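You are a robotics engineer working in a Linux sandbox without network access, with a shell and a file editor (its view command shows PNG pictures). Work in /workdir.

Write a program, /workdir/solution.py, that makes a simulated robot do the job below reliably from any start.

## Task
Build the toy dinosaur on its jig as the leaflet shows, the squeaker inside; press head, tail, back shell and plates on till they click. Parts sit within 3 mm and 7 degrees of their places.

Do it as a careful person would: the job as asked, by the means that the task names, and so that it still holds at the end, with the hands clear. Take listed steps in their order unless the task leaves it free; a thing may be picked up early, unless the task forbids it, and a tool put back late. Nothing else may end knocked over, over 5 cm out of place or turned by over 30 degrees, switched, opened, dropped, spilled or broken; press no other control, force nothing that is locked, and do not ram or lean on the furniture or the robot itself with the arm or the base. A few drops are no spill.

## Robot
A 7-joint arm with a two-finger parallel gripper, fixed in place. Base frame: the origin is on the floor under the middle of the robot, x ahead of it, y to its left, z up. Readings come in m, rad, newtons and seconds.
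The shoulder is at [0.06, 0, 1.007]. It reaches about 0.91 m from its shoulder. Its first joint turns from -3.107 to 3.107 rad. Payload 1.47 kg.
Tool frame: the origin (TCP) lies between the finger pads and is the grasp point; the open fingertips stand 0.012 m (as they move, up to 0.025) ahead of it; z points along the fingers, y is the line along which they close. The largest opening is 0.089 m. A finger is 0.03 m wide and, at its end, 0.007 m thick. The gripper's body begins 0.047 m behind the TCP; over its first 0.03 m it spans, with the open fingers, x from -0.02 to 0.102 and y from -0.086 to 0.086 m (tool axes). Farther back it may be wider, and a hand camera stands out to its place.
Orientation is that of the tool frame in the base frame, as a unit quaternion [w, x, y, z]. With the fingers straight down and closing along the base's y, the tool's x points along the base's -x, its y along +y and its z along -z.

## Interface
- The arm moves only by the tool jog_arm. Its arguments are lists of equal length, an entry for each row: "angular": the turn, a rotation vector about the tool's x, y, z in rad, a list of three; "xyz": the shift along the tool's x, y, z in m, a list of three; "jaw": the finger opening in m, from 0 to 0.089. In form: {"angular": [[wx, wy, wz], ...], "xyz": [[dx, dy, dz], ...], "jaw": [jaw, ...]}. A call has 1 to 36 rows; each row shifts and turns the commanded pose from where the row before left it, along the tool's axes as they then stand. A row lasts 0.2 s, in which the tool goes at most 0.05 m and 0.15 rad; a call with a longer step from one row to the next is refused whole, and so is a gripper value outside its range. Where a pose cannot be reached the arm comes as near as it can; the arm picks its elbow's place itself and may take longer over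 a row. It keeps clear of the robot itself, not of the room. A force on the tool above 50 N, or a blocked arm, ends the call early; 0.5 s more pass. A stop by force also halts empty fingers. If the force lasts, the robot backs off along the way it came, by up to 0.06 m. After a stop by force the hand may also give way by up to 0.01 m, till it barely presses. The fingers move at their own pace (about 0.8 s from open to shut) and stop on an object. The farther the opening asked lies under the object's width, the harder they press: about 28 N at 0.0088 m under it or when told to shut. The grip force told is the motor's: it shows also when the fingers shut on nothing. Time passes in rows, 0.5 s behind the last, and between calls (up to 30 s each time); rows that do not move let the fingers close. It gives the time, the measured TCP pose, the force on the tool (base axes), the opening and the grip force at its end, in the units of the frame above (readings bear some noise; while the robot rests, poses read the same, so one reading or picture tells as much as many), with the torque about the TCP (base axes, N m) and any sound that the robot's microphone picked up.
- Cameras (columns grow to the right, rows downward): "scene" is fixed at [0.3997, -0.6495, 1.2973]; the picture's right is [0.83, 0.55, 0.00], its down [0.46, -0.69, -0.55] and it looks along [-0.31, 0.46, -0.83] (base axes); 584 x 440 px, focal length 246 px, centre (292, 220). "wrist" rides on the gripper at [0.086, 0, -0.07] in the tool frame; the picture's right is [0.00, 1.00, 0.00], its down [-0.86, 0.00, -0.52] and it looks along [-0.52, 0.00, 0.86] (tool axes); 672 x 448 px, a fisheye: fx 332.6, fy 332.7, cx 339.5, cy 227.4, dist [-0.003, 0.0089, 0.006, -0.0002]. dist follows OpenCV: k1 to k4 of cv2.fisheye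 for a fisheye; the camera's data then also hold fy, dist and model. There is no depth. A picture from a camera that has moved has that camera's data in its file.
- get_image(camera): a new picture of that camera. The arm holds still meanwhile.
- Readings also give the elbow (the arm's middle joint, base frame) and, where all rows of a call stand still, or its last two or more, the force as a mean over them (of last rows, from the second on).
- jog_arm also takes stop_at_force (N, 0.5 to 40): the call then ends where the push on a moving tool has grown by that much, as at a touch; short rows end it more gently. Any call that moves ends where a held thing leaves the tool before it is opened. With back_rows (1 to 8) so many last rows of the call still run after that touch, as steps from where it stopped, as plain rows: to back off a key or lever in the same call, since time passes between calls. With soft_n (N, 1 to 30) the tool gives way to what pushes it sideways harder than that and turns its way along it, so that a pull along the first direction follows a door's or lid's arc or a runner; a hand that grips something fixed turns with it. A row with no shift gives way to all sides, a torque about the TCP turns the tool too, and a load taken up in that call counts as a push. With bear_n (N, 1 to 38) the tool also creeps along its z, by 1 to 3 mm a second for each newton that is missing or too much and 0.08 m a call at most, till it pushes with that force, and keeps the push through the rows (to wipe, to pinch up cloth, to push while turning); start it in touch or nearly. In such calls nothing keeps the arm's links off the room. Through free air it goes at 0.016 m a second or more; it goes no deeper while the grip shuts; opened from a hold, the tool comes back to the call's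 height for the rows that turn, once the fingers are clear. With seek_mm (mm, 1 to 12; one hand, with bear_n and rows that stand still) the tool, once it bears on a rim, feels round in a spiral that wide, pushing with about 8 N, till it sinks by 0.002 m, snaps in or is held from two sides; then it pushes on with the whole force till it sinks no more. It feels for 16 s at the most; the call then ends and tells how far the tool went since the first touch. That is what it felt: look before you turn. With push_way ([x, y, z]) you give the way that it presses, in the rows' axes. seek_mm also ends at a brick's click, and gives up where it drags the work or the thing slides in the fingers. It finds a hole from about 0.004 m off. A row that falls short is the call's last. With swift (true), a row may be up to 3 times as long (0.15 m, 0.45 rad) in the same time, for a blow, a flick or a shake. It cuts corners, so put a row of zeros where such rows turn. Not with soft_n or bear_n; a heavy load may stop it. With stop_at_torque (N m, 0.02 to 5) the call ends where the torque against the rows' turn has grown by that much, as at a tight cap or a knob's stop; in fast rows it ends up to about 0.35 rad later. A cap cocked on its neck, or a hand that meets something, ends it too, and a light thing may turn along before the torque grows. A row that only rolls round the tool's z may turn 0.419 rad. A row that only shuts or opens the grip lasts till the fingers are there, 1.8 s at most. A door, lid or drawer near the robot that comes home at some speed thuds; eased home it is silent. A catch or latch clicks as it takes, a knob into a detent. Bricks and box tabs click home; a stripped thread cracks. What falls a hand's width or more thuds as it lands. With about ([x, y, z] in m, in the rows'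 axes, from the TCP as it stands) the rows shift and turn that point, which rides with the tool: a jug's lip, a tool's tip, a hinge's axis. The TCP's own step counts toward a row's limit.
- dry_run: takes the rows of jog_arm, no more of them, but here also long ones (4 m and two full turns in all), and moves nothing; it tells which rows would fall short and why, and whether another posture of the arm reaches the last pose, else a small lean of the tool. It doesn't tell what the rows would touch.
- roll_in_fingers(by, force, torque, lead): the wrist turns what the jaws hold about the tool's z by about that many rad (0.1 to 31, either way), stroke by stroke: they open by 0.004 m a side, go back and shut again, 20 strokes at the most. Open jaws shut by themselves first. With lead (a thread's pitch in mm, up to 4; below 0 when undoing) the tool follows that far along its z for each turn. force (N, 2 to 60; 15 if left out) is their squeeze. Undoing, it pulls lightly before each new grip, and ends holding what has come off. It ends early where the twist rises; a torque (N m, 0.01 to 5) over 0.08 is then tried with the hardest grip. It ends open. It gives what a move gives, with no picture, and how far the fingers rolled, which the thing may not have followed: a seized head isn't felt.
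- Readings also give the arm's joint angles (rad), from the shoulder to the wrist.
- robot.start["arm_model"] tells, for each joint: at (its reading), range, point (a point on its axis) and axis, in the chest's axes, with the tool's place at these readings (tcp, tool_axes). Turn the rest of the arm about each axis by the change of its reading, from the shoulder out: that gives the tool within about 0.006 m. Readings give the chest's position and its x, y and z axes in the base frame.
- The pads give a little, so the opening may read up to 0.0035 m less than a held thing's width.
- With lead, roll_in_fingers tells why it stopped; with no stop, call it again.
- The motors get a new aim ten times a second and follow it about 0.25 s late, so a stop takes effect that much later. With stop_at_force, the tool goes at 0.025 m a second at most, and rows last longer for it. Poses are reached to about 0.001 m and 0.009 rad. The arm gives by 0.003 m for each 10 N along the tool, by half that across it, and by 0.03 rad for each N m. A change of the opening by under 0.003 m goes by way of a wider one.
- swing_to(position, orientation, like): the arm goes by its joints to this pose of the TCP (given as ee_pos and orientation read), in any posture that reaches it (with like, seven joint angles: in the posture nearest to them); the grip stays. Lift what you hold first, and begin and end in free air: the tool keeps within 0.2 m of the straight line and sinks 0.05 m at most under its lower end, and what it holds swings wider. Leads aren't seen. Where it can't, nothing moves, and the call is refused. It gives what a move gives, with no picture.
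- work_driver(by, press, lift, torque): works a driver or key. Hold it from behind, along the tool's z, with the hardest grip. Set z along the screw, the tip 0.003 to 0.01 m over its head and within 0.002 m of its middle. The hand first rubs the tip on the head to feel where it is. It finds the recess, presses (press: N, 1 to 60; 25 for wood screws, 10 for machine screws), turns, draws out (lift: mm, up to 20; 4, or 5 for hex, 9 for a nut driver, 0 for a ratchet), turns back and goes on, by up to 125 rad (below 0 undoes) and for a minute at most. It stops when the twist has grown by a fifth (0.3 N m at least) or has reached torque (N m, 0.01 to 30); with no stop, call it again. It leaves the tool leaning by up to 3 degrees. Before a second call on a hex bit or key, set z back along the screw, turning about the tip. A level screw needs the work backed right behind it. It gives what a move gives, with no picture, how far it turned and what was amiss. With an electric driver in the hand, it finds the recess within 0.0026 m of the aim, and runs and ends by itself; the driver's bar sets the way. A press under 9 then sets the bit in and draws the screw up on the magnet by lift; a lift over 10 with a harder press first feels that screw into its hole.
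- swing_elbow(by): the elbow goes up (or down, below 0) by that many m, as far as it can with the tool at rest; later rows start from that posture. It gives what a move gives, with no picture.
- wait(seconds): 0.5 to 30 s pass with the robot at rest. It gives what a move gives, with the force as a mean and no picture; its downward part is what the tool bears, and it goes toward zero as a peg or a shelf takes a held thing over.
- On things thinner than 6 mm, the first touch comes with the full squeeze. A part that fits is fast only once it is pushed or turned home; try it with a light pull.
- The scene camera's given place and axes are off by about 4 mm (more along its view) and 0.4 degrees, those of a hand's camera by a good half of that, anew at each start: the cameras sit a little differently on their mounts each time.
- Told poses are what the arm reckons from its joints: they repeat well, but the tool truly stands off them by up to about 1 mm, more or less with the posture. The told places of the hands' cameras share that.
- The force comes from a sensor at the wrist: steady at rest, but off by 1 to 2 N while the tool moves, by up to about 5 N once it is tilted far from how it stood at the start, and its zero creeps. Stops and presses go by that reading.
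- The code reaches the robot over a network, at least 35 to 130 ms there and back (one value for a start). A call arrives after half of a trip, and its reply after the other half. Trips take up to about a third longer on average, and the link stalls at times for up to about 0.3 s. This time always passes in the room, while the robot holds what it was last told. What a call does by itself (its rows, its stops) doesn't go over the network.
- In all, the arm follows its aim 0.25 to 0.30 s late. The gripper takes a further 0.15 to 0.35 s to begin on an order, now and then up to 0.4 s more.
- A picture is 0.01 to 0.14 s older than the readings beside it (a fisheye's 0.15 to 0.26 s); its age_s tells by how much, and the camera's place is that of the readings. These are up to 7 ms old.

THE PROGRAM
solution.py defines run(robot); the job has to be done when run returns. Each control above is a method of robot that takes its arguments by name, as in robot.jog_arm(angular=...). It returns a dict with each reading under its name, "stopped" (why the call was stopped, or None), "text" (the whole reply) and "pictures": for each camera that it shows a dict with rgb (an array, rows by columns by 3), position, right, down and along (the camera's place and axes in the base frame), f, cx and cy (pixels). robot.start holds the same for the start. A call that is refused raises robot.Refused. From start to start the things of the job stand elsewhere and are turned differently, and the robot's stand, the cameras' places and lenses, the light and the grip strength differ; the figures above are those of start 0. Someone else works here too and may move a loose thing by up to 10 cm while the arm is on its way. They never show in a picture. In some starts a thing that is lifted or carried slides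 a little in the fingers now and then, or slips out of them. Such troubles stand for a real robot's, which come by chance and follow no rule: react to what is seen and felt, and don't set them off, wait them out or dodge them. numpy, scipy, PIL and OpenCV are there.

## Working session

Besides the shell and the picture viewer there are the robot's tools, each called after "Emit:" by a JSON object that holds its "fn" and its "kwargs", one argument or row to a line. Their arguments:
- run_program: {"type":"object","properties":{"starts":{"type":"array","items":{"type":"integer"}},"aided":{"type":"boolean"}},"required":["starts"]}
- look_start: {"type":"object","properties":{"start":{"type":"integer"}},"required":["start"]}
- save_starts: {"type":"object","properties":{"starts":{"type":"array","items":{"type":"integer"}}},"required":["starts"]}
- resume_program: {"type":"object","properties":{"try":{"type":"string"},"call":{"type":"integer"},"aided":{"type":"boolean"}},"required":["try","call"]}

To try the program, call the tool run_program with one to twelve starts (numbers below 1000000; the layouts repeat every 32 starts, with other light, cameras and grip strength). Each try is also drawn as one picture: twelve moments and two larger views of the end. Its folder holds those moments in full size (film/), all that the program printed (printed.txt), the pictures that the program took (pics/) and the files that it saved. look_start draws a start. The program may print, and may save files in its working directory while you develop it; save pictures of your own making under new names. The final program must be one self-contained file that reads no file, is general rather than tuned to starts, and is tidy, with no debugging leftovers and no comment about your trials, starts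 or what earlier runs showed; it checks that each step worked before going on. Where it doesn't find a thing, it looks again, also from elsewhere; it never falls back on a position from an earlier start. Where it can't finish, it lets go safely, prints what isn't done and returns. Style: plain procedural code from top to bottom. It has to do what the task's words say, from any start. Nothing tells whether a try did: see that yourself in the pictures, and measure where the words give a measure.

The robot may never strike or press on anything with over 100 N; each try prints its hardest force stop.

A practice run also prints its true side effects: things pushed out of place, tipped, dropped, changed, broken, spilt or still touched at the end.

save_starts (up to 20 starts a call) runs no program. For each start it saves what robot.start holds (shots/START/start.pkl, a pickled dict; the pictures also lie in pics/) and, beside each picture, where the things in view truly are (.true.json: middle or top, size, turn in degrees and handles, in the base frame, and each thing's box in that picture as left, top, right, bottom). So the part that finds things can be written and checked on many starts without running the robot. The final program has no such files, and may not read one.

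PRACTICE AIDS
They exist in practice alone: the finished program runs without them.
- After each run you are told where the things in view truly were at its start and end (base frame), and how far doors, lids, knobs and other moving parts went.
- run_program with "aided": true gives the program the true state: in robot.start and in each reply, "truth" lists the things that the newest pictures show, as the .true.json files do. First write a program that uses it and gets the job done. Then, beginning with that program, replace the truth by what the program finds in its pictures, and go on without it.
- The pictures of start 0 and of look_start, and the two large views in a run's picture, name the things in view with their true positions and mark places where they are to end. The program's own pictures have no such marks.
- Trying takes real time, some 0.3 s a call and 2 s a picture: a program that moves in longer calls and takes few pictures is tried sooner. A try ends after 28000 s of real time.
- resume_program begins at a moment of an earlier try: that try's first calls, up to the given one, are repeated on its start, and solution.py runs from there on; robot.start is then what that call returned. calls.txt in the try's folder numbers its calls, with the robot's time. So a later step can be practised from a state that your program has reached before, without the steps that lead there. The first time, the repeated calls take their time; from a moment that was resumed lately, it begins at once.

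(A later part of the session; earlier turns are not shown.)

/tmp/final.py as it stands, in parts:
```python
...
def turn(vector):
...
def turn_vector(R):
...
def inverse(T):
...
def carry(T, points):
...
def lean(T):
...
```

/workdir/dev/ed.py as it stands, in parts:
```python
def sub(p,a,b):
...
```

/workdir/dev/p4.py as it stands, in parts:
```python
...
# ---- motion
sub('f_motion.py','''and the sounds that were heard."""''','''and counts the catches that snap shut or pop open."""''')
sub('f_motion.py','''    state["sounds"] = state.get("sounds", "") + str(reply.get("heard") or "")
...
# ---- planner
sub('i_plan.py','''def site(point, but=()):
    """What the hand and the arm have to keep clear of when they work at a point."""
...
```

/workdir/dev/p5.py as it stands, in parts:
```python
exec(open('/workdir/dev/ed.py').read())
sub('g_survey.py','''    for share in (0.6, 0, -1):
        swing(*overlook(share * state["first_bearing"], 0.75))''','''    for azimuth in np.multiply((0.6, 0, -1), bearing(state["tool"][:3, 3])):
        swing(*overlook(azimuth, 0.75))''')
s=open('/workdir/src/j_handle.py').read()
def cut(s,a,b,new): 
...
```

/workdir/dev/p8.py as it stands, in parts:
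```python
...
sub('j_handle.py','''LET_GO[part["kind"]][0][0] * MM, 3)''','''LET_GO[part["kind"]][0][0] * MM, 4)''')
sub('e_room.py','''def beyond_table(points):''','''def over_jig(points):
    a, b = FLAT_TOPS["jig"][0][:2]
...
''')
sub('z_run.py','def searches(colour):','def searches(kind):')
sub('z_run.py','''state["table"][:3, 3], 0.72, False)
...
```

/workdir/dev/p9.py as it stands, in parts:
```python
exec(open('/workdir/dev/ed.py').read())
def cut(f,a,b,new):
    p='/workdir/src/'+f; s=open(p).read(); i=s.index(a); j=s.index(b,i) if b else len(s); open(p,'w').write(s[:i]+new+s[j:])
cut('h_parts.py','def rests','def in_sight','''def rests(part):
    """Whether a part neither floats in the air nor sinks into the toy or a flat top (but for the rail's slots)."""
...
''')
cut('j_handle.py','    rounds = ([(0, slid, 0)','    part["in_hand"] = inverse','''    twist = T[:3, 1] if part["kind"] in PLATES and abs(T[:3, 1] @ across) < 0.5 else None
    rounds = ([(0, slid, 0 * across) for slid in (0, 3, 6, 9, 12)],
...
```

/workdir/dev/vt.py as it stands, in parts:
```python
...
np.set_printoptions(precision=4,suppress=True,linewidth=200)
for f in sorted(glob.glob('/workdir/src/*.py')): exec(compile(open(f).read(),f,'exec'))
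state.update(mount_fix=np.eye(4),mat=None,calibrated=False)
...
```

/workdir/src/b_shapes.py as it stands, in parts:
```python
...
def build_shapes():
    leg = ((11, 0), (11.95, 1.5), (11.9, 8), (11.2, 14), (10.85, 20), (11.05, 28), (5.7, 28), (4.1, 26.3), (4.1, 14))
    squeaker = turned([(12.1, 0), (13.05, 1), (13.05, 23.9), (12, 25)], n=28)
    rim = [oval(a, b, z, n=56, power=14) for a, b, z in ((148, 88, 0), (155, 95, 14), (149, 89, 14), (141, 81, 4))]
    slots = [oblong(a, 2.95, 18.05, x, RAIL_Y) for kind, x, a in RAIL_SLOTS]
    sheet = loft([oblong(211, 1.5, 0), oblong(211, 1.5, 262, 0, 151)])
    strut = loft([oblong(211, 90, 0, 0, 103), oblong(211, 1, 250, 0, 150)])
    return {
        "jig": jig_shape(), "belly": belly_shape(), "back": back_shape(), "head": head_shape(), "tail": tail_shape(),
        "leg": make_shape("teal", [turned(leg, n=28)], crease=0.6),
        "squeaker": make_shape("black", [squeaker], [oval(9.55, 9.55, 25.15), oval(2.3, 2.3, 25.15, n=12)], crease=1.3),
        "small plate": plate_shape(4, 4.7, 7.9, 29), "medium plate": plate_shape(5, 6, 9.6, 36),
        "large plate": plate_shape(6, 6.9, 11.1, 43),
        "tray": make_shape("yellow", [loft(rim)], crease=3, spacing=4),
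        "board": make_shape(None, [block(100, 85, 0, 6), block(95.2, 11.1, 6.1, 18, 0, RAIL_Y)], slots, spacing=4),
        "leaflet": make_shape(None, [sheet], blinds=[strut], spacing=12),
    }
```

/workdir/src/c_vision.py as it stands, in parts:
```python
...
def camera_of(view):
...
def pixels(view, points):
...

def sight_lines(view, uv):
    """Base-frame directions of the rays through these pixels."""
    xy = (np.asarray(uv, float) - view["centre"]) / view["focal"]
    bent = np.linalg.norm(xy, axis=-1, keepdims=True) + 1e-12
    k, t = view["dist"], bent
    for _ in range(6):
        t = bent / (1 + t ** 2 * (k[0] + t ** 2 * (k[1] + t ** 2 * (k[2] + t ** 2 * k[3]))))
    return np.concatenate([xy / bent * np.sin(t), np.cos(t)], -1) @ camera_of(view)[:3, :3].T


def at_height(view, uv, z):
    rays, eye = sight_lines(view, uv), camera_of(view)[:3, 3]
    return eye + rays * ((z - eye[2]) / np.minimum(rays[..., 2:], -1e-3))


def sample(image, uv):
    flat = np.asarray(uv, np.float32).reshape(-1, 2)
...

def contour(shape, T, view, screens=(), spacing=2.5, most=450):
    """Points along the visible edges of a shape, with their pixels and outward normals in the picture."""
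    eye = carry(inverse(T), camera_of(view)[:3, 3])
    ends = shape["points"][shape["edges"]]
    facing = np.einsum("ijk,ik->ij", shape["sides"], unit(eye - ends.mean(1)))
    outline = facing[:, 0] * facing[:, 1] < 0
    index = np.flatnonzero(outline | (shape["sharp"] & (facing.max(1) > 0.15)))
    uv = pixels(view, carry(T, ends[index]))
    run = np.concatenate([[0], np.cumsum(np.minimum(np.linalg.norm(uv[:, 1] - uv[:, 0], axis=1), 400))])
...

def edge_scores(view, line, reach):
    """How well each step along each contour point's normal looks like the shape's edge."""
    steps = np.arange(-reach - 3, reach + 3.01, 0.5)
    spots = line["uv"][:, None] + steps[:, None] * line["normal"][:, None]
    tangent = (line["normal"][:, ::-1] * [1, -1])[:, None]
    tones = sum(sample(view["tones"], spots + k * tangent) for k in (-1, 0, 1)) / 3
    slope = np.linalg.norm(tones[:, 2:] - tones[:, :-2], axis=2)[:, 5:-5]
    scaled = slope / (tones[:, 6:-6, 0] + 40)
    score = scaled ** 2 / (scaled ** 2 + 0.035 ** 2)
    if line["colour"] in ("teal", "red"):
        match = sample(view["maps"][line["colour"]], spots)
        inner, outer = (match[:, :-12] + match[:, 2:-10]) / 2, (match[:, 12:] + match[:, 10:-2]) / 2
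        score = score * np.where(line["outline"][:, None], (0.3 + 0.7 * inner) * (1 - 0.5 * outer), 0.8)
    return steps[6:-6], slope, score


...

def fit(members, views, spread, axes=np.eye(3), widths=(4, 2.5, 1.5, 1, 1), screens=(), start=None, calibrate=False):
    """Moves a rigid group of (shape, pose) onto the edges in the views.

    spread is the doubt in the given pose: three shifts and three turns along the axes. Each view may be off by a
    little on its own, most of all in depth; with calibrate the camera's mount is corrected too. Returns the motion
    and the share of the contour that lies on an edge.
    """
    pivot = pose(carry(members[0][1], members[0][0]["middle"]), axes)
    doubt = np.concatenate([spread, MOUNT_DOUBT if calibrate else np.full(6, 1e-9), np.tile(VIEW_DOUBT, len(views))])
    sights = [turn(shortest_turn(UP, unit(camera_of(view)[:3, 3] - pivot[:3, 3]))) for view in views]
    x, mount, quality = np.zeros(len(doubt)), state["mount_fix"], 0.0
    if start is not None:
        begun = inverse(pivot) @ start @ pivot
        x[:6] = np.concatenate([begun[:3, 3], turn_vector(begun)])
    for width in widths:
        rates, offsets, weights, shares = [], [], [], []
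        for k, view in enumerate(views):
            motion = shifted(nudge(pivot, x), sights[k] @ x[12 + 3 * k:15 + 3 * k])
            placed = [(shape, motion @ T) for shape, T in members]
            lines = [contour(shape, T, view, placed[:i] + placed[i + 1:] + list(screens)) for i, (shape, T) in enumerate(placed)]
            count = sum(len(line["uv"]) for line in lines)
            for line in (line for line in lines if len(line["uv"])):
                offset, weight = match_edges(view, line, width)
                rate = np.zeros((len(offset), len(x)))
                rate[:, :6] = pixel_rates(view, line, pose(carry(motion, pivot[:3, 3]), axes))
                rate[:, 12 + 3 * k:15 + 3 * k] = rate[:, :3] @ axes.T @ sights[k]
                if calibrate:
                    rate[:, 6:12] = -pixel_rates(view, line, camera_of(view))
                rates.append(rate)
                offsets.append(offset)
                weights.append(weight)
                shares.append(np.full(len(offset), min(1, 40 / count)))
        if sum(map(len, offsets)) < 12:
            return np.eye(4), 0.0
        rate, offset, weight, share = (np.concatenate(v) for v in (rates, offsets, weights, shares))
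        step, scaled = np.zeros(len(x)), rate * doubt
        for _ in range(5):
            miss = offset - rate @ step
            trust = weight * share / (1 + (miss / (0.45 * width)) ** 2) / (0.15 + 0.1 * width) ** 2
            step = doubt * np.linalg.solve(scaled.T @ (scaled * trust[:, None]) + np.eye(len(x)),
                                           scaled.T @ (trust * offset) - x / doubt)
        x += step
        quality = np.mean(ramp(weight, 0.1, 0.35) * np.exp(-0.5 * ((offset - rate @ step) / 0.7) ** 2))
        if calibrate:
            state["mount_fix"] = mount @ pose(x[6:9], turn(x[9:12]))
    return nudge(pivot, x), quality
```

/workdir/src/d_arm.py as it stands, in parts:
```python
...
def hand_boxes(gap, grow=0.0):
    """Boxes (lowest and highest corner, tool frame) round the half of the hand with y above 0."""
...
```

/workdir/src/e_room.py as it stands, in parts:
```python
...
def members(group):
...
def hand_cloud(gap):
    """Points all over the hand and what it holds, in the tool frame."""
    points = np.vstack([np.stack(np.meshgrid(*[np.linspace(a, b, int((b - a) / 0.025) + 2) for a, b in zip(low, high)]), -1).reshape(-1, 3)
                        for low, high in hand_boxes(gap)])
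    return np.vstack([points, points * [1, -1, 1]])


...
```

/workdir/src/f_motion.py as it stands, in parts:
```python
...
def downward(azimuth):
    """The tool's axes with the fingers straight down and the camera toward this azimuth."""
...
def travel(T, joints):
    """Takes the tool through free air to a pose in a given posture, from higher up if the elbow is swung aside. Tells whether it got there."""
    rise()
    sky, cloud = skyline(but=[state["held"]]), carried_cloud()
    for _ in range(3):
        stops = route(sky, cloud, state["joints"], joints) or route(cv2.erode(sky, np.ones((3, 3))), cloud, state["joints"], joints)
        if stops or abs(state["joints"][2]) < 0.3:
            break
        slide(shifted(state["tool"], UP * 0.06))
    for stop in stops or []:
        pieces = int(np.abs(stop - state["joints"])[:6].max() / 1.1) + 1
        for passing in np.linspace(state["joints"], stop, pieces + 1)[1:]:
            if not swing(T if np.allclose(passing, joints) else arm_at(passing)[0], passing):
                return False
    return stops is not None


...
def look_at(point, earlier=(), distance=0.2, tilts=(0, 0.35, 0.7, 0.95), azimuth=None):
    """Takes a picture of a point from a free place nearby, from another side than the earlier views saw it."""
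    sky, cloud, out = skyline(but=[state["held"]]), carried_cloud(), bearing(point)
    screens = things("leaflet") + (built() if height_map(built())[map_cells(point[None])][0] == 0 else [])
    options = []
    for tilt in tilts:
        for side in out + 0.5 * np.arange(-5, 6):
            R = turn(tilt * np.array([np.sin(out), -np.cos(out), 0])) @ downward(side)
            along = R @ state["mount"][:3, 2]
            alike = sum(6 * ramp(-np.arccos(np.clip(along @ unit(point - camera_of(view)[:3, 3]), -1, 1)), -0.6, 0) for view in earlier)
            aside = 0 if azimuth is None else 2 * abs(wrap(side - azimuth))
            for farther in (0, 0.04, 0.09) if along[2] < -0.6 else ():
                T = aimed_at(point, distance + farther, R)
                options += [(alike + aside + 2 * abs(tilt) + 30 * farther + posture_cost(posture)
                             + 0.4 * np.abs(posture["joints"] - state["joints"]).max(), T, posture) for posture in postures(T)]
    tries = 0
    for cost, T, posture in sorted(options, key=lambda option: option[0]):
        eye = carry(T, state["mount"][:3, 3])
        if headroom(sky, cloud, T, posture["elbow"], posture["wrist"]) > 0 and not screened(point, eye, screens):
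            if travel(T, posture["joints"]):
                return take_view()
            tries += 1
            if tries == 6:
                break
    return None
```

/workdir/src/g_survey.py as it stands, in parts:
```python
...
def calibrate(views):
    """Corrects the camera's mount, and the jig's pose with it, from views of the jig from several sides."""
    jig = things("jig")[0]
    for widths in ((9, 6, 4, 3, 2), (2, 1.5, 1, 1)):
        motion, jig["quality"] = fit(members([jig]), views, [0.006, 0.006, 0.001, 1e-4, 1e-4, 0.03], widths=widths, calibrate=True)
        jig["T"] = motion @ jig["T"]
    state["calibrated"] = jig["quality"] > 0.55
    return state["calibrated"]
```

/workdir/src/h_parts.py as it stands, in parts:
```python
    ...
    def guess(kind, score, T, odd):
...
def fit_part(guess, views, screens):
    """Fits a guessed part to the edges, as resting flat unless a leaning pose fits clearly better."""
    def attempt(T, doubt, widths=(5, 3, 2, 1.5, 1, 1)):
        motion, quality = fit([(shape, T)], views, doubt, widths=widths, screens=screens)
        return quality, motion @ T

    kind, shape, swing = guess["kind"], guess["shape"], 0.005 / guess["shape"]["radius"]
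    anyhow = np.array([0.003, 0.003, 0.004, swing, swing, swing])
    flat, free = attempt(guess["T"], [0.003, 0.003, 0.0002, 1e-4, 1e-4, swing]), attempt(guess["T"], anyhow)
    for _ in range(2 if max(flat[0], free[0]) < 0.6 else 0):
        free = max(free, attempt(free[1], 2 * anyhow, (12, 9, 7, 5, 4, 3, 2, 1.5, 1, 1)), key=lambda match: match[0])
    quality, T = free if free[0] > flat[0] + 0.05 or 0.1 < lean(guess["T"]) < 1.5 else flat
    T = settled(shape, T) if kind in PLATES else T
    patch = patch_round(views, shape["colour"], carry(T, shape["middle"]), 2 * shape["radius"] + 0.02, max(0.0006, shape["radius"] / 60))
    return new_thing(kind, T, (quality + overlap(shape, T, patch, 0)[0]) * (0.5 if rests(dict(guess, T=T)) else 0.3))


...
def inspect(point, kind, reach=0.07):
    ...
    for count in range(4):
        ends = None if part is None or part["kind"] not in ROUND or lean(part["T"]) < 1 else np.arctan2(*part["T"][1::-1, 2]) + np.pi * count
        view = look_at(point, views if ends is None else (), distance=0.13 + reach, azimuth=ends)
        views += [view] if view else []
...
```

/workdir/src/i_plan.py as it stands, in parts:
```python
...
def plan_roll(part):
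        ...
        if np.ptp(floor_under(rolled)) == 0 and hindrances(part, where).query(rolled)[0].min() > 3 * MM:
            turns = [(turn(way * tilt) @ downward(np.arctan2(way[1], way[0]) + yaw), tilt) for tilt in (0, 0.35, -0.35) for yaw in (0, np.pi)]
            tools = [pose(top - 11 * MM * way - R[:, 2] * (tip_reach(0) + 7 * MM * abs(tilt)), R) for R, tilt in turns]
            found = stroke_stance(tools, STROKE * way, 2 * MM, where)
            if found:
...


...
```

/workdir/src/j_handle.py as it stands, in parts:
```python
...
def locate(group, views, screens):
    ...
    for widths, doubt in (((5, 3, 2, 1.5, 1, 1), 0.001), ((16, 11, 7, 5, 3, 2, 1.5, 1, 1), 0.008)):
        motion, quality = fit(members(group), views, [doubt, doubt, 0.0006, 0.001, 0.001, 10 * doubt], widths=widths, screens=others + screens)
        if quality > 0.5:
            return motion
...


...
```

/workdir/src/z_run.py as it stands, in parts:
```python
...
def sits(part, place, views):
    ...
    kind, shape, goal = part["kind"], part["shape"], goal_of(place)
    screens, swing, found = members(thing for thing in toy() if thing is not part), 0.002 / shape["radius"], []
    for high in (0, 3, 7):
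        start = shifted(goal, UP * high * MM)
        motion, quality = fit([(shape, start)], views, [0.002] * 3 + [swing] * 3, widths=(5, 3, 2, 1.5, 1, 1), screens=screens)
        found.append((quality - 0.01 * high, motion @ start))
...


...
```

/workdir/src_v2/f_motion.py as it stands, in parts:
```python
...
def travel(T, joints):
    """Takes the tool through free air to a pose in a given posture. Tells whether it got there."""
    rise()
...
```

```bash
cd /workdir && python3 - <<'E'
exec(open('/workdir/dev/ed.py').read())
sub('c_vision.py','''def at_height(view, uv, z):
    rays, eye = sight_lines(view, uv), camera_of(view)[:3, 3]
    return eye + rays * ((z - eye[2]) / np.minimum(rays[..., 2:], -1e-3))


''','')
sub('c_vision.py','''def sight_lines(view, uv):
    """Base-frame directions of the rays through these pixels."""
    xy = (np.asarray(uv, float) - view["centre"]) / view["focal"]
    bent = np.linalg.norm(xy, axis=-1, keepdims=True) + 1e-12
    k, t = view["dist"], bent
    for _ in range(6):
        t = bent / (1 + t ** 2 * (k[0] + t ** 2 * (k[1] + t ** 2 * (k[2] + t ** 2 * k[3]))))
    return np.concatenate([xy / bent * np.sin(t), np.cos(t)], -1) @ camera_of(view)[:3, :3].T


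''','')
sub('c_vision.py','def fit(members, views, spread, axes=np.eye(3), widths=(4, 2.5, 1.5, 1, 1), screens=(), start=None, calibrate=False):','def fit(group, views, spread, axes=np.eye(3), widths=(4, 2.5, 1.5, 1, 1), screens=(), with_mount=False):')
sub('c_vision.py','with calibrate the camera','with with_mount the camera')
sub('c_vision.py','''little on its own, most of all in depth; with with_mount the camera's mount is corrected too. Returns the motion
    and the share''','''little on its own, most of all in depth; with_mount has the camera's mount corrected too. Returns the motion
    and the share''')
sub('c_vision.py','carry(members[0][1], members[0][0]["middle"])','carry(group[0][1], group[0][0]["middle"])')
sub('c_vision.py','MOUNT_DOUBT if calibrate else','MOUNT_DOUBT if with_mount else')
sub('c_vision.py','''    if start is not None:
        begun = inverse(pivot) @ start @ pivot
        x[:6] = np.concatenate([begun[:3, 3], turn_vector(begun)])
''','')
sub('c_vision.py','for shape, T in members]','for shape, T in group]')
sub('c_vision.py','                if calibrate:','                if with_mount:')
sub('c_vision.py','        if calibrate:','        if with_mount:')
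sub('c_vision.py','''            miss = offset - rate @ step
            trust = weight * share / (1 + (miss / (0.45 * width)) ** 2)''','''            rest = offset - rate @ step
            trust = weight * share / (1 + (rest / (0.45 * width)) ** 2)''')
sub('g_survey.py','widths=widths, calibrate=True)','widths=widths, with_mount=True)')
s=open('/workdir/src/c_vision.py').read()
a=s.index('def contour'); b=s.index('def edge_scores')
import re
s=s[:a]+re.sub(r'\brun\b','course',s[a:b])+s[b:]
open('/workdir/src/c_vision.py','w').write(s)
s=open('/workdir/src/d_arm.py').read(); open('/workdir/src/d_arm.py','w').write(re.sub(r'\brise\b','climb',s))
sub('h_parts.py','kind, shape, swing = guess["kind"]','kind, shape, sway = guess["kind"]')
sub('h_parts.py','0.004, swing, swing, swing])','0.004, sway, sway, sway])')
sub('h_parts.py','1e-4, 1e-4, swing])','1e-4, 1e-4, sway])')
sub('z_run.py','screens, swing, found =','screens, sway, found =')
sub('z_run.py','[swing] * 3','[sway] * 3')
s=open('/workdir/src/j_handle.py').read(); open('/workdir/src/j_handle.py','w').write(re.sub(r'\bstance\b','plan',s))
sub('b_shapes.py','for kind, x, a in RAIL_SLOTS','for _, x, a in RAIL_SLOTS')
sub('f_motion.py','for cost, T, posture in sorted(options','for _, T, posture in sorted(options')
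sub('e_room.py','"""Points all over the hand and what it holds, in the tool frame."""','"""Points all over the hand, in the tool frame."""')
sub('e_room.py','''    points = np.vstack([np.stack(np.meshgrid(*[np.linspace(a, b, int((b - a) / 0.025) + 2) for a, b in zip(low, high)]), -1).reshape(-1, 3)
                        for low, high in hand_boxes(gap)])
''','''    steps = [[np.linspace(a, b, int((b - a) / 0.025) + 2) for a, b in zip(low, high)] for low, high in hand_boxes(gap)]
    points = np.vstack([np.stack(np.meshgrid(*along), -1).reshape(-1, 3) for along in steps])
''')
sub('f_motion.py','''    """Takes the tool through free air to a pose in a given posture, from higher up if the elbow is swung aside. Tells whether it got there."""''','''    """Takes the tool through free air to a pose in a given posture. Tells whether it got there."""''')
sub('h_parts.py','''        ends = None if part is None or part["kind"] not in ROUND or lean(part["T"]) < 1 else np.arctan2(*part["T"][1::-1, 2]) + np.pi * count
''','''        lying = part is not None and part["kind"] in ROUND and lean(part["T"]) >= 1
        ends = np.arctan2(*part["T"][1::-1, 2]) + np.pi * count if lying else None
''')
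sub('h_parts.py','look_at(point, views if ends is None else (), distance','look_at(point, () if lying else views, distance')
sub('i_plan.py','''            turns = [(turn(way * tilt) @ downward(np.arctan2(way[1], way[0]) + yaw), tilt) for tilt in (0, 0.35, -0.35) for yaw in (0, np.pi)]
''','''            turns = [(turn(way * tilt) @ downward(np.arctan2(way[1], way[0]) + yaw), tilt)
                     for tilt in (0, 0.35, -0.35) for yaw in (0, np.pi)]
''')
sub('j_handle.py','''        motion, quality = fit(members(group), views, [doubt, doubt, 0.0006, 0.001, 0.001, 10 * doubt], widths=widths, screens=others + screens)
''','''        spread = [doubt, doubt, 0.0006, 0.001, 0.001, 10 * doubt]
        motion, quality = fit(members(group), views, spread, widths=widths, screens=others + screens)
''')
import glob
fs=sorted(glob.glob('/workdir/src/*.py'))
for i,f in enumerate(fs):
    s=open(f).read().strip('\n')+'\n'
    open(f,'w').write(('\n\n' if i else '')+s)
E
grep -n "sight_lines" src/*.py dev/t1[0-5].py dev/vt.py dev/trace.py | head; cat > dev/cfg.py <<'E'


SEED=200; DROP_LAYOUTS=range(32); DROP_MOST=2; LIMIT=2300; LATE=0
DROP_P={'plate':0.25,'leg':0.2,'squeaker':0.4,'head':0.4,'tail':0.4,'belly':0.4,'back':0.4}
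E
./mk.sh dev/trace.py dev/cfg.py dev/drop.py; OMP_NUM_THREADS=1 timeout 500 python3 dev/t15.py 034_start328 | cut -c1-150
```

```text
2319 solution.py
328 leg c5.8(p1.1 q2.4) y0 s-8 d3 t48/45 m7 |  c5.5(p0.8 q2.4) y0 s-8 d3 t48/45 m7
328 leg c6.8(p4.5 q0.4) y0 s-8 d3 t62/30 m3 |  c6.4(p4.1 q0.4) y0 s-8 d3 t62/30 m3
```

Emit:
{"fn": "run_program", "kwargs": {
  "starts": [354,358,361,363,364,368,372,375,379,382],
  "aided": true
}}

```text
start 354: the program ran to its end; ended at 1504 s after 897 calls; force stops 0; side effects: none; picture: runs/035_start354/film.png
truly, at the start (base frame, m): figure jig middle [0.46, -0.045, 0.75], turned -90.0 degrees; cream belly shell middle [0.437, 0.279, 0.763], turned 161.0 degrees; dinosaur leg middle [0.547, 0.022, 0.754], turned -151.0 degrees; dinosaur leg middle [0.352, -0.128, 0.754], turned -90.0 degrees; dinosaur leg middle [0.63, -0.508, 0.754], turned -161.0 degrees; dinosaur leg middle [0.557, -0.282, 0.757], turned 141.0 degrees; black squeaker middle [0.63, -0.23, 0.752], turned 173.0 degrees; dinosaur head middle [0.333, -0.017, 0.755], turned 65.0 degrees; dinosaur tail middle [0.623, 0.354, 0.755], turned -37.0 degrees; teal back shell middle [0.31, 0.127, 0.761], turned -54.0 degrees; small red back plate middle [0.429, -0.236, 0.76], turned -177.0 degrees; medium red back plate middle [0.572, -0.091, 0.758], turned 145.0 degrees; large red back plate middle [0.518, -0.305, 0.769], turned -90.0 degrees; medium red back plate middle [0.542, -0.376, 0.764], turned -54.0 degrees; white parts board middle [0.46, -0.305, 0.749], turned -90.0 degrees
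truly, at the end (base frame, m): figure jig middle [0.46, -0.045, 0.75], turned -90.0 degrees; cream belly shell middle [0.394, -0.174, 0.759], turned 20.0 degrees; dinosaur leg middle [0.484, -0.075, 0.769], turned -97.0 degrees; dinosaur leg middle [0.315, -0.169, 0.754], turned 41.0 degrees; dinosaur leg middle [0.441, -0.079, 0.768], turned -178.0 degrees; dinosaur leg middle [0.444, -0.011, 0.768], turned 169.0 degrees; dinosaur head middle [0.325, -0.198, 0.777], turned 19.0 degrees; dinosaur tail middle [0.464, -0.148, 0.777], turned 20.0 degrees; teal back shell middle [0.393, -0.174, 0.792], turned 20.0 degrees; small red back plate middle [0.435, -0.159, 0.815], turned -160.0 degrees; medium red back plate middle [0.415, -0.166, 0.822], turned -160.0 degrees; large red back plate middle [0.485, -0.168, 0.745], turned 121.0 degrees; medium red back plate middle [0.542, -0.376, 0.764], turned -54.0 degrees; small red back plate middle [0.654, -0.413, 0.745], turned 162.0 degrees; white parts board middle [0.46, -0.305, 0.749], turned -90.0 degrees; dinosaur leaflet middle [0.774, -0.036, 0.873], turned -92.0 degrees
Not done, not in place: large plate, medium plate, small plate

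start 358: the program ran to its end; ended at 1201 s after 790 calls; force stops 0; side effects: none; picture: runs/035_start358/film.png
truly, at the start (base frame, m): figure jig middle [0.502, -0.045, 0.75], turned -172.0 degrees; cream belly shell middle [0.351, 0.291, 0.762], turned -110.0 degrees; dinosaur leg middle [0.334, -0.46, 0.754], turned 145.0 degrees; dinosaur leg middle [0.587, -0.4, 0.754], turned -59.0 degrees; dinosaur leg middle [0.487, -0.177, 0.754], turned 18.0 degrees; dinosaur leg middle [0.572, -0.346, 0.754], turned -27.0 degrees; black squeaker middle [0.478, -0.306, 0.758], turned -170.0 degrees; dinosaur head middle [0.32, -0.171, 0.755], turned 134.0 degrees; dinosaur tail middle [0.313, 0.135, 0.755], turned -70.0 degrees; teal back shell middle [0.614, 0.231, 0.761], turned 96.0 degrees; small red back plate middle [0.423, -0.203, 0.754], turned 104.0 degrees; medium red back plate middle [0.323, -0.28, 0.758], turned -128.0 degrees; large red back plate middle [0.518, -0.355, 0.769], turned -90.0 degrees; medium red back plate middle [0.395, -0.516, 0.758], turned -133.0 degrees; small red back plate middle [0.512, -0.537, 0.754], turned 25.0 degrees; tray of dinosaur shells middle [0.46, 0.195, 0.747], turned -90.0 degrees
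truly, at the end (base frame, m): figure jig middle [0.502, -0.045, 0.75], turned -171.0 degrees; cream belly shell middle [0.501, -0.045, 0.791], turned -172.0 degrees; dinosaur leg middle [0.465, -0.031, 0.768], turned -26.0 degrees; dinosaur leg middle [0.533, -0.025, 0.768], turned -25.0 degrees; dinosaur head middle [0.573, -0.034, 0.809], turned -171.0 degrees; dinosaur tail middle [0.427, -0.056, 0.809], turned -172.0 degrees; teal back shell middle [0.501, -0.045, 0.824], turned 8.0 degrees; small red back plate middle [0.458, -0.051, 0.847], turned -172.0 degrees; medium red back plate middle [0.524, -0.042, 0.853], turned 7.0 degrees; large red back plate middle [0.501, -0.045, 0.856], turned 9.0 degrees; medium red back plate middle [0.479, -0.048, 0.853], turned -172.0 degrees; small red back plate middle [0.545, -0.039, 0.847], turned 10.0 degrees; tray of dinosaur shells middle [0.46, 0.195, 0.747], turned -90.0 degrees; dinosaur leaflet middle [0.808, -0.126, 0.873], turned -80.0 degrees
The dinosaur is built.

start 361: the program ran to its end; ended at 1502 s after 863 calls; force stops 0; side effects: none; picture: runs/035_start361/film.png
truly, at the start (base frame, m): figure jig middle [0.481, 0.307, 0.75], turned 89.0 degrees; cream belly shell middle [0.092, 0.48, 0.759], turned 136.0 degrees; dinosaur leg middle [0.819, 0.005, 0.754], turned -32.0 degrees; dinosaur leg middle [0.732, 0.094, 0.76], turned -116.0 degrees; dinosaur leg middle [0.808, 0.239, 0.754], turned 77.0 degrees; dinosaur leg middle [0.68, -0.041, 0.754], turned 141.0 degrees; black squeaker middle [0.841, 0.141, 0.752], turned -66.0 degrees; dinosaur head middle [0.165, 0.543, 0.759], turned -43.0 degrees; dinosaur tail middle [0.457, 0.546, 0.755], turned 86.0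 degrees; teal back shell middle [0.243, 0.609, 0.765], turned -48.0 degrees; small red back plate middle [0.67, 0.337, 0.754], turned -138.0 degrees; medium red back plate middle [0.61, 0.232, 0.764], turned -18.0 degrees; large red back plate middle [0.688, 0.186, 0.769], turned -45.0 degrees; medium red back plate middle [0.657, 0.115, 0.764], turned -121.0 degrees; tray of dinosaur shells middle [0.258, 0.534, 0.747], turned -45.0 degrees
truly, at the end (base frame, m): figure jig middle [0.481, 0.307, 0.75], turned 89.0 degrees; dinosaur head middle [0.48, 0.235, 0.809], turned 89.0 degrees; dinosaur tail middle [0.483, 0.382, 0.809], turned 88.0 degrees; teal back shell middle [0.481, 0.307, 0.824], turned -91.0 degrees; small red back plate middle [0.481, 0.263, 0.847], turned -92.0 degrees; medium red back plate middle [0.481, 0.284, 0.853], turned 89.0 degrees; large red back plate middle [0.481, 0.307, 0.856], turned -90.0 degrees; medium red back plate middle [0.482, 0.33, 0.853], turned -91.0 degrees; small red back plate middle [0.482, 0.351, 0.847], turned 91.0 degrees; white parts board middle [0.647, 0.145, 0.749], turned -45.0 degrees
The dinosaur is built.

start 363: the program ran to its end; ended at 1359 s after 553 calls; force stops 0; side effects: dino sounder on the floor; picture: runs/035_start363/film.png
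truly, at the start (base frame, m): figure jig middle [0.409, 0.225, 0.75], turned 47.0 degrees; cream belly shell middle [0.134, 0.64, 0.762], turned 158.0 degrees; dinosaur leg middle [0.462, 0.111, 0.754], turned -92.0 degrees; dinosaur leg middle [0.549, 0.265, 0.754], turned 63.0 degrees; dinosaur leg middle [0.522, 0.49, 0.754], turned 123.0 degrees; dinosaur leg middle [0.529, 0.421, 0.754], turned 140.0 degrees; black squeaker middle [0.765, 0.006, 0.752], turned 55.0 degrees; dinosaur head middle [0.329, 0.511, 0.759], turned 58.0 degrees; dinosaur tail middle [0.168, 0.413, 0.755], turned -6.0 degrees; teal back shell middle [0.353, 0.652, 0.761], turned -68.0 degrees; small red back plate middle [0.711, 0.296, 0.754], turned 175.0 degrees; medium red back plate middle [0.656, 0.318, 0.758], turned -106.0 degrees; large red back plate middle [0.688, 0.186, 0.769], turned -45.0 degrees; medium red back plate middle [0.637, 0.141, 0.764], turned 129.0 degrees; small red back plate middle [0.7, 0.126, 0.76], turned 76.0 degrees; tray of dinosaur shells middle [0.258, 0.534, 0.747], turned -45.0 degrees
truly, at the end (base frame, m): figure jig middle [0.409, 0.225, 0.75], turned 47.0 degrees; cream belly shell middle [0.409, 0.226, 0.791], turned 47.0 degrees; dinosaur leg middle [0.374, 0.211, 0.768], turned 69.0 degrees; dinosaur leg middle [0.418, 0.263, 0.768], turned 92.0 degrees; dinosaur head middle [0.329, 0.511, 0.759], turned 58.0 degrees; dinosaur tail middle [0.168, 0.413, 0.755], turned -6.0 degrees; teal back shell middle [0.353, 0.652, 0.761], turned -68.0 degrees; small red back plate middle [0.711, 0.296, 0.754], turned 175.0 degrees; medium red back plate middle [0.656, 0.318, 0.758], turned -106.0 degrees; large red back plate middle [0.688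, 0.186, 0.769], turned -45.0 degrees; medium red back plate middle [0.637, 0.141, 0.764], turned 129.0 degrees; small red back plate middle [0.7, 0.126, 0.76], turned 76.0 degrees; tray of dinosaur shells middle [0.258, 0.534, 0.747], turned -45.0 degrees
Not done, not in place: squeaker, head, tail, back, small plate, medium plate, large plate, medium plate, small plate

start 364: the program ran to its end; ended at 772 s after 366 calls; force stops 0; side effects: none; picture: runs/035_start364/film.png
truly, at the start (base frame, m): figure jig middle [0.46, -0.145, 0.75], turned -90.0 degrees; cream belly shell middle [0.313, 0.175, 0.759], turned 78.0 degrees; dinosaur leg middle [0.544, -0.316, 0.76], turned -120.0 degrees; dinosaur leg middle [0.337, -0.137, 0.754], turned -136.0 degrees; dinosaur leg middle [0.603, -0.276, 0.754], turned -61.0 degrees; dinosaur leg middle [0.416, -0.412, 0.76], turned -79.0 degrees; black squeaker middle [0.636, -0.399, 0.752], turned 87.0 degrees; dinosaur head middle [0.321, -0.078, 0.755], turned 9.0 degrees; dinosaur tail middle [0.636, 0.15, 0.755], turned -102.0 degrees; teal back shell middle [0.486, 0.256, 0.765], turned -157.0 degrees; medium red back plate middle [0.554, -0.259, 0.758], turned -92.0 degrees; large red back plate middle [0.518, -0.405, 0.769], turned -90.0 degrees; medium red back plate middle [0.474, -0.46, 0.764], turned 38.0 degrees; small red back plate middle [0.501, -0.588, 0.754], turned 142.0 degrees; white parts board middle [0.46, -0.405, 0.749], turned -90.0 degrees
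truly, at the end (base frame, m): figure jig middle [0.46, -0.145, 0.75], turned -90.0 degrees; cream belly shell middle [0.318, 0.149, 0.766], turned 108.0 degrees; dinosaur leg middle [0.441, -0.179, 0.768], turned -164.0 degrees; dinosaur leg middle [0.479, -0.179, 0.768], turned -144.0 degrees; dinosaur leg middle [0.475, -0.111, 0.768], turned -43.0 degrees; dinosaur leg middle [0.444, -0.111, 0.768], turned -47.0 degrees; black squeaker middle [0.636, -0.399, 0.752], turned 87.0 degrees; dinosaur head middle [0.321, -0.078, 0.755], turned 9.0 degrees; dinosaur tail middle [0.636, 0.15, 0.755], turned -102.0 degrees; teal back shell middle [0.486, 0.256, 0.765], turned -157.0 degrees; small red back plate middle [0.621, -0.211, 0.754], turned -127.0 degrees; medium red back plate middle [0.554, -0.259, 0.758], turned -92.0 degrees; large red back plate middle [0.518, -0.405, 0.769], turned -90.0 degrees; medium red back plate middle [0.474, -0.46, 0.764], turned 38.0 degrees; small red back plate middle [0.501, -0.588, 0.754], turned 142.0 degrees; tray of dinosaur shells middle [0.472, 0.154, 0.747], turned -88.0 degrees
Not done, not in place: belly, squeaker, head, tail, back, small plate, medium plate, large plate, medium plate, small plate

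start 368: the program ran to its end; ended at 1475 s after 880 calls; force stops 0; side effects: none; picture: runs/035_start368/film.png
truly, at the start (base frame, m): figure jig middle [0.455, -0.08, 0.75], turned 3.0 degrees; cream belly shell middle [0.592, 0.097, 0.759], turned 88.0 degrees; dinosaur leg middle [0.567, -0.342, 0.754], turned -26.0 degrees; dinosaur leg middle [0.47, -0.273, 0.76], turned -116.0 degrees; dinosaur leg middle [0.404, 0.044, 0.754], turned 29.0 degrees; dinosaur leg middle [0.583, -0.591, 0.754], turned -166.0 degrees; black squeaker middle [0.629, -0.201, 0.752], turned -106.0 degrees; dinosaur head middle [0.315, 0.177, 0.755], turned 152.0 degrees; dinosaur tail middle [0.331, 0.311, 0.755], turned 83.0 degrees; teal back shell middle [0.463, 0.326, 0.765], turned 28.0 degrees; small red back plate middle [0.637, -0.347, 0.754], turned -155.0 degrees; medium red back plate middle [0.54, -0.252, 0.764], turned -27.0 degrees; large red back plate middle [0.518, -0.305, 0.769], turned -90.0 degrees; medium red back plate middle [0.401, -0.509, 0.758], turned -77.0 degrees; small red back plate middle [0.47, -0.369, 0.76], turned -161.0 degrees; tray of dinosaur shells middle [0.46, 0.245, 0.747], turned -90.0 degrees
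truly, at the end (base frame, m): figure jig middle [0.455, -0.08, 0.75], turned 4.0 degrees; cream belly shell middle [0.455, -0.08, 0.791], turned 4.0 degrees; dinosaur leg middle [0.488, -0.059, 0.768], turned -38.0 degrees; dinosaur leg middle [0.42, -0.067, 0.768], turned 91.0 degrees; dinosaur head middle [0.383, -0.085, 0.809], turned 4.0 degrees; dinosaur tail middle [0.53, -0.075, 0.809], turned 4.0 degrees; teal back shell middle [0.455, -0.08, 0.824], turned 4.0 degrees; small red back plate middle [0.499, -0.077, 0.847], turned 4.0 degrees; medium red back plate middle [0.432, -0.082, 0.853], turned -176.0 degrees; large red back plate middle [0.455, -0.08, 0.856], turned 4.0 degrees; medium red back plate middle [0.478, -0.079, 0.853], turned 4.0 degrees; small red back plate middle [0.411, -0.083, 0.847], turned -176.0 degrees; dinosaur leaflet middle [0.787, -0.03, 0.873], turned -84.0 degrees; white parts board middle [0.46, -0.305, 0.749], turned -90.0 degrees
The dinosaur is built.

start 372: the program ran to its end; ended at 2121 s after 1332 calls; force stops 0; side effects: none; picture: runs/035_start372/film.png
truly, at the start (base frame, m): figure jig middle [0.524, -0.099, 0.75], turned 78.0 degrees; cream belly shell middle [0.615, 0.11, 0.759], turned 83.0 degrees; dinosaur leg middle [0.633, -0.515, 0.754], turned -84.0 degrees; dinosaur leg middle [0.675, -0.337, 0.754], turned 177.0 degrees; dinosaur leg middle [0.394, -0.398, 0.76], turned 163.0 degrees; dinosaur leg middle [0.573, -0.405, 0.754], turned 143.0 degrees; black squeaker middle [0.342, -0.115, 0.752], turned -73.0 degrees; dinosaur head middle [0.321, -0.045, 0.755], turned -176.0 degrees; dinosaur tail middle [0.303, 0.178, 0.755], turned -138.0 degrees; teal back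 shell middle [0.631, 0.294, 0.761], turned -92.0 degrees; small red back plate middle [0.447, -0.229, 0.754], turned 60.0 degrees; medium red back plate middle [0.411, -0.211, 0.758], turned -44.0 degrees; large red back plate middle [0.518, -0.355, 0.769], turned -90.0 degrees; medium red back plate middle [0.475, -0.399, 0.764], turned -44.0 degrees; small red back plate middle [0.657, -0.575, 0.754], turned -155.0 degrees; tray of dinosaur shells middle [0.487, 0.245, 0.747], turned -100.0 degrees
truly, at the end (base frame, m): figure jig middle [0.524, -0.099, 0.75], turned 78.0 degrees; cream belly shell middle [0.524, -0.098, 0.791], turned 78.0 degrees; dinosaur leg middle [0.502, -0.128, 0.768], turned 144.0 degrees; dinosaur leg middle [0.513, -0.061, 0.768], turned 65.0 degrees; dinosaur head middle [0.508, -0.169, 0.809], turned 77.0 degrees; dinosaur tail middle [0.54, -0.025, 0.809], turned 77.0 degrees; teal back shell middle [0.524, -0.098, 0.824], turned -102.0 degrees; small red back plate middle [0.533, -0.055, 0.847], turned 78.0 degrees; medium red back plate middle [0.529, -0.076, 0.853], turned -101.0 degrees; large red back plate middle [0.524, -0.098, 0.856], turned -103.0 degrees; medium red back plate middle [0.519, -0.121, 0.853], turned 79.0 degrees; small red back plate middle [0.515, -0.141, 0.847], turned 76.0 degrees; dinosaur leaflet middle [0.8, -0.051, 0.873], turned -99.0 degrees; white parts board middle [0.465, -0.355, 0.749], turned -90.0 degrees
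The dinosaur is built.

start 375: the program ran to its end; ended at 1707 s after 982 calls; force stops 0; side effects: none; picture: runs/035_start375/film.png
truly, at the start (base frame, m): figure jig middle [0.421, -0.077, 0.75], turned -71.0 degrees; cream belly shell middle [0.335, 0.379, 0.761], turned 7.0 degrees; dinosaur leg middle [0.463, -0.254, 0.76], turned 127.0 degrees; dinosaur leg middle [0.455, -0.495, 0.754], turned 47.0 degrees; dinosaur leg middle [0.532, -0.558, 0.754], turned 135.0 degrees; dinosaur leg middle [0.34, -0.315, 0.754], turned -93.0 degrees; black squeaker middle [0.382, -0.403, 0.758], turned 162.0 degrees; dinosaur head middle [0.653, 0.241, 0.755], turned -57.0 degrees; dinosaur tail middle [0.409, 0.248, 0.759], turned 113.0 degrees; teal back shell middle [0.482, 0.296, 0.765], turned 100.0 degrees; small red back plate middle [0.601, -0.2, 0.754], turned 24.0 degrees; medium red back plate middle [0.566, -0.128, 0.758], turned -29.0 degrees; large red back plate middle [0.518, -0.305, 0.769], turned -90.0 degrees; medium red back plate middle [0.507, -0.501, 0.758], turned 52.0 degrees; small red back plate middle [0.704, -0.56, 0.754], turned 14.0 degrees; white parts board middle [0.46, -0.305, 0.749], turned -90.0 degrees
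truly, at the end (base frame, m): figure jig middle [0.421, -0.077, 0.75], turned -71.0 degrees; dinosaur leg middle [0.45, -0.103, 0.768], turned 94.0 degrees; dinosaur head middle [0.396, -0.009, 0.809], turned -70.0 degrees; dinosaur tail middle [0.445, -0.148, 0.809], turned -71.0 degrees; teal back shell middle [0.42, -0.077, 0.824], turned -71.0 degrees; small red back plate middle [0.406, -0.035, 0.847], turned 110.0 degrees; medium red back plate middle [0.428, -0.099, 0.853], turned -70.0 degrees; large red back plate middle [0.42, -0.077, 0.856], turned -71.0 degrees; medium red back plate middle [0.413, -0.055, 0.853], turned 109.0 degrees; small red back plate middle [0.435, -0.118, 0.847], turned -71.0 degrees; dinosaur leaflet middle [0.765, -0.083, 0.873], turned -82.0 degrees; white parts board middle [0.46, -0.305, 0.749], turned -90.0 degrees
The dinosaur is built.

start 379: the program ran to its end; ended at 1515 s after 696 calls; force stops 0; side effects: dino sounder on the floor; picture: runs/035_start379/film.png
truly, at the start (base frame, m): figure jig middle [0.421, -0.057, 0.75], turned -81.0 degrees; cream belly shell middle [0.253, 0.229, 0.759], turned -116.0 degrees; dinosaur leg middle [0.631, -0.332, 0.754], turned 26.0 degrees; dinosaur leg middle [0.28, -0.324, 0.754], turned -64.0 degrees; dinosaur leg middle [0.557, -0.002, 0.754], turned -179.0 degrees; black squeaker middle [0.286, -0.379, 0.752], turned 155.0 degrees; dinosaur head middle [0.309, -0.136, 0.755], turned 103.0 degrees; dinosaur tail middle [0.652, 0.299, 0.755], turned 129.0 degrees; teal back shell middle [0.387, 0.3, 0.765], turned -52.0 degrees; medium red back plate middle [0.523, -0.181, 0.758], turned 59.0 degrees; large red back plate middle [0.468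, -0.305, 0.769], turned -90.0 degrees; medium red back plate middle [0.568, -0.335, 0.758], turned 63.0 degrees; small red back plate middle [0.628, -0.461, 0.754], turned -131.0 degrees; white parts board middle [0.41, -0.305, 0.749], turned -90.0 degrees
truly, at the end (base frame, m): figure jig middle [0.421, -0.057, 0.75], turned -81.0 degrees; cream belly shell middle [0.422, -0.058, 0.791], turned -81.0 degrees; dinosaur leg middle [0.446, -0.088, 0.768], turned 51.0 degrees; dinosaur head middle [0.309, -0.136, 0.755], turned 103.0 degrees; dinosaur tail middle [0.652, 0.299, 0.755], turned 129.0 degrees; teal back shell middle [0.387, 0.3, 0.765], turned -52.0 degrees; small red back plate middle [0.524, -0.092, 0.754], turned -150.0 degrees; medium red back plate middle [0.523, -0.181, 0.758], turned 59.0 degrees; large red back plate middle [0.468, -0.305, 0.769], turned -90.0 degrees; medium red back plate middle [0.568, -0.335, 0.758], turned 63.0 degrees; small red back plate middle [0.628, -0.461, 0.754], turned -131.0 degrees; tray of dinosaur shells middle [0.41, 0.245, 0.747], turned -90.0 degrees
Not done, not in place: squeaker, head, tail, back, small plate, medium plate, large plate, medium plate, small plate

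start 382: the program ran to its end; ended at 1552 s after 855 calls; force stops 0; side effects: none; picture: runs/035_start382/film.png
truly, at the start (base frame, m): figure jig middle [0.375, -0.074, 0.75], turned 86.0 degrees; cream belly shell middle [0.405, 0.193, 0.763], turned -130.0 degrees; dinosaur leg middle [0.498, -0.519, 0.754], turned 30.0 degrees; dinosaur leg middle [0.452, -0.45, 0.76], turned 175.0 degrees; dinosaur leg middle [0.556, -0.115, 0.754], turned 93.0 degrees; dinosaur leg middle [0.403, -0.21, 0.754], turned -66.0 degrees; black squeaker middle [0.332, -0.361, 0.752], turned -37.0 degrees; dinosaur head middle [0.598, -0.033, 0.755], turned 64.0 degrees; dinosaur tail middle [0.476, 0.071, 0.759], turned -160.0 degrees; teal back shell middle [0.653, 0.243, 0.761], turned 110.0 degrees; small red back plate middle [0.581, -0.201, 0.754], turned 108.0 degrees; medium red back plate middle [0.62, -0.146, 0.758], turned -99.0 degrees; large red back plate middle [0.518, -0.355, 0.769], turned -90.0 degrees; medium red back plate middle [0.436, -0.585, 0.758], turned -137.0 degrees; small red back plate middle [0.477, -0.414, 0.76], turned 104.0 degrees; white parts board middle [0.46, -0.355, 0.749], turned -90.0 degrees
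truly, at the end (base frame, m): figure jig middle [0.375, -0.074, 0.75], turned 86.0 degrees; cream belly shell middle [0.375, -0.074, 0.791], turned 86.0 degrees; dinosaur leg middle [0.396, -0.042, 0.768], turned -4.0 degrees; dinosaur leg middle [0.358, -0.039, 0.768], turned 169.0 degrees; dinosaur leg middle [0.388, -0.109, 0.768], turned 37.0 degrees; dinosaur head middle [0.37, -0.147, 0.809], turned 86.0 degrees; dinosaur tail middle [0.38, 0.0, 0.809], turned 86.0 degrees; teal back shell middle [0.375, -0.075, 0.824], turned 86.0 degrees; small red back plate middle [0.581, -0.201, 0.754], turned 108.0 degrees; medium red back plate middle [0.376, -0.052, 0.853], turned -94.0 degrees; large red back plate middle [0.375, -0.075, 0.856], turned 86.0 degrees; medium red back plate middle [0.392, -0.128, 0.772], turned 46.0 degrees; small red back plate middle [0.378, -0.031, 0.847], turned 85.0 degrees; white parts board middle [0.46, -0.355, 0.749], turned -90.0 degrees; dinosaur leaflet middle [0.788, -0.131, 0.873], turned -84.0 degrees
Not done, not in place: medium plate, small plate
```

```bash
cd /workdir; python3 dev/an.py 035 354 | grep -v "^  (" | awk '{t=$1+0} t>=1000' | cut -c1-180 | head -70
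```

```text
1035s c625 v126 HEARD thud
1037s c627 v126 FORCED DROP small plate [551.2 -269.6 889.4] 35/69 gap 0.0
1040s c629 v126 give_up LOST small plate
1206s c742 v149 HEARD thud
1208s c744 v149 FORCED DROP large plate [474.8 -63.5 928.3] 33/41 gap 0.0
1210s c746 v149 give_up LOST large plate
1246s c771 v157 plan_step large plate STAGE-lying c29.7(p7.6 q1.8) y6 s-12 d3 t45/45 m7
1262s c777 v158 come_down FAILED at 64.3
1264s c779 v158 pick_up False gap 0.0/43.0
1275s c787 v160 plan_step large plate STAGE-lying c31.1(p7.6 q1.8) y6 s-12 d3 t45/45 m7
1275s c787 v160 plan_drag [-0. -13.8 0. ] tilt 46 c4.1
1302s c796 v160 stroke_over 3N:0.4 moved 13 F[-0.2, 1.3, 4.0]
1311s c801 v161 HEARD pop
1312s c803 v162 plan_step large plate STAGE-lying c27.0(p5.8 q1.4) y6 s12 d3 t30/30 m7
1329s c810 v163 come_down FAILED at 48.1
1332s c812 v163 pick_up False gap 17.5/43.0
1339s c819 v165 plan_step large plate STAGE-lying c27.8(p6.5 q1.4) y6 s-12 d3 t30/30 m7
1364s c826 v166 come_down FAILED at 47.2
1366s c828 v166 pick_up False gap -1.0/43.0
1376s c835 v168 plan_step large plate STAGE-lying c28.1(p4.6 q1.8) y6 s-12 d3 t45/45 m7
1402s c843 v169 come_down FAILED at 39.2
1404s c845 v169 pick_up False gap -1.0/43.0
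1414s c852 v171 plan_step large plate STAGE-lying c28.5(p5.8 q1.4) y6 s12 d3 t30/30 m7
1435s c859 v172 come_down FAILED at 47.7
1438s c861 v172 pick_up False gap -1.0/43.0
1445s c868 v174 plan_step large plate STAGE-lying c29.3(p6.5 q1.4) y6 s-12 d3 t30/30 m7
1464s c875 v175 come_down FAILED at 47.9
1466s c877 v175 pick_up False gap -1.0/43.0
1475s c884 v177 plan_step large plate STAGE-lying c29.6(p4.5 q1.8) y6 s-12 d3 t45/45 m7
1495s c892 v178 come_down FAILED at 37.5
1498s c894 v178 pick_up False gap -1.0/43.0
1504s c897 v178 END cpu 381.876573428 MB 352 [('belly', 1), ('head', 2.25), ('back', 1), ('small plate', 1), ('large plate', 8.25)]
```

```bash
cd /workdir && python3 dev/an.py 035 364 | grep -v "^  (" | awk '{t=$1+0} t>=330' | cut -c1-180 | head -30; python3 dev/an.py 035 382 | grep -v "^  (" | awk '{t=$1+0} t>=1150' | cut -c1-180 | head -50; grep -h "FORCED DROP squeaker" runs/0*/trace.txt | wc -l;  grep "FORCED DROP squeaker" runs/0*/trace.txt | cut -c6-150
```

```text
335s c217 v47 inspect belly [459.3 -147. 754.9] r0.16 -> None views 3
358s c229 v51 overview 
405s c241 v55 plan_step belly STAGE-tipped c11.7(p0.3 q1.1) y5 s0 d9 t29/64 m7
452s c254 v56 pick_up False gap 38.4/48.6
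459s c261 v58 plan_step belly STAGE-tipped c13.4(p1.9 q1.2) y5 s0 d9 t32/64 m7
503s c272 v59 pick_up False gap 37.6/49.4
511s c279 v61 plan_step belly STAGE-tipped c13.6(p0.5 q1.6) y5 s6 d5 t43/60 m7
554s c290 v62 pick_up False gap 27.2/42.2
562s c297 v64 plan_step belly STAGE-tipped c12.5(p0.9 q1.3) y5 s0 d9 t31/64 m7
610s c309 v65 pick_up False gap 38.0/49.4
618s c316 v67 plan_step belly STAGE-tipped c12.0(p0.6 q1.1) y5 s0 d9 t29/64 m7
664s c327 v68 pick_up False gap 38.0/48.6
673s c334 v70 plan_step belly STAGE-tipped c13.8(p0.8 q1.2) y5 s0 d9 t32/64 m7
718s c345 v71 pick_up False gap 37.6/49.4
726s c352 v73 plan_step belly STAGE-tipped c13.0(p0.5 q2.1) y5 s-6 d9 t13/69 m7
768s c363 v74 pick_up False gap 38.8/48.6
772s c365 v74 END cpu 535.543251419 MB 356 [('belly', 8)]
1268s c787 v155 HEARD thud
1270s c789 v155 FORCED DROP medium plate [385.8 -123.3 938.9] 87/95 gap 0.0
1272s c791 v155 give_up LOST medium plate
1279s c798 v157 after_fall medium plate [392.8 -129.5 768.5] q0.66 L7 h45 UNSURE truth [0.8 -1.5 -3.5] L8
1307s c817 v162 inspect medium [392.2 -129.4 770.7] r0.07 -> medium plate [392.3 -129.4 772.2] q0.70 L7 h-132 views 3 truth [0.3 -1.4 0.2] L8
1307s c817 v162 plan_step medium plate NONE
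1552s c854 v174 END cpu 849.32248212 MB 352 [('leg', 1), ('head', 2.25), ('back', 2.25), ('medium plate', 8)]
7
023_start22/trace.txt:1809s c559 v142 FORCED DROP squeaker [370.9 -15.6 865.5] 40/41 gap 0.0
035_start358/trace.txt:353s c238 v49 FORCED DROP squeaker [501.3 -45.9 865.8] 39/41 gap 0.0
035_start363/trace.txt:544s c333 v65 FORCED DROP squeaker [512.4 218.  881.3] 53/73 gap 0.0
035_start375/trace.txt:768s c413 v93 FORCED DROP squeaker [421.7 -85.  864.1] 35/40 gap 0.0
035_start375/trace.txt:875s c446 v99 FORCED DROP squeaker [543.9  33.4 839.9] 38/39 gap 0.0
035_start379/trace.txt:694s c380 v74 FORCED DROP squeaker [421.9 -58.1 864.9] 35/36 gap 0.0
035_start379/trace.txt:1013s c462 v91 FORCED DROP squeaker [ 249.8 -432.7  840.3] 25/60 gap 0.0
```

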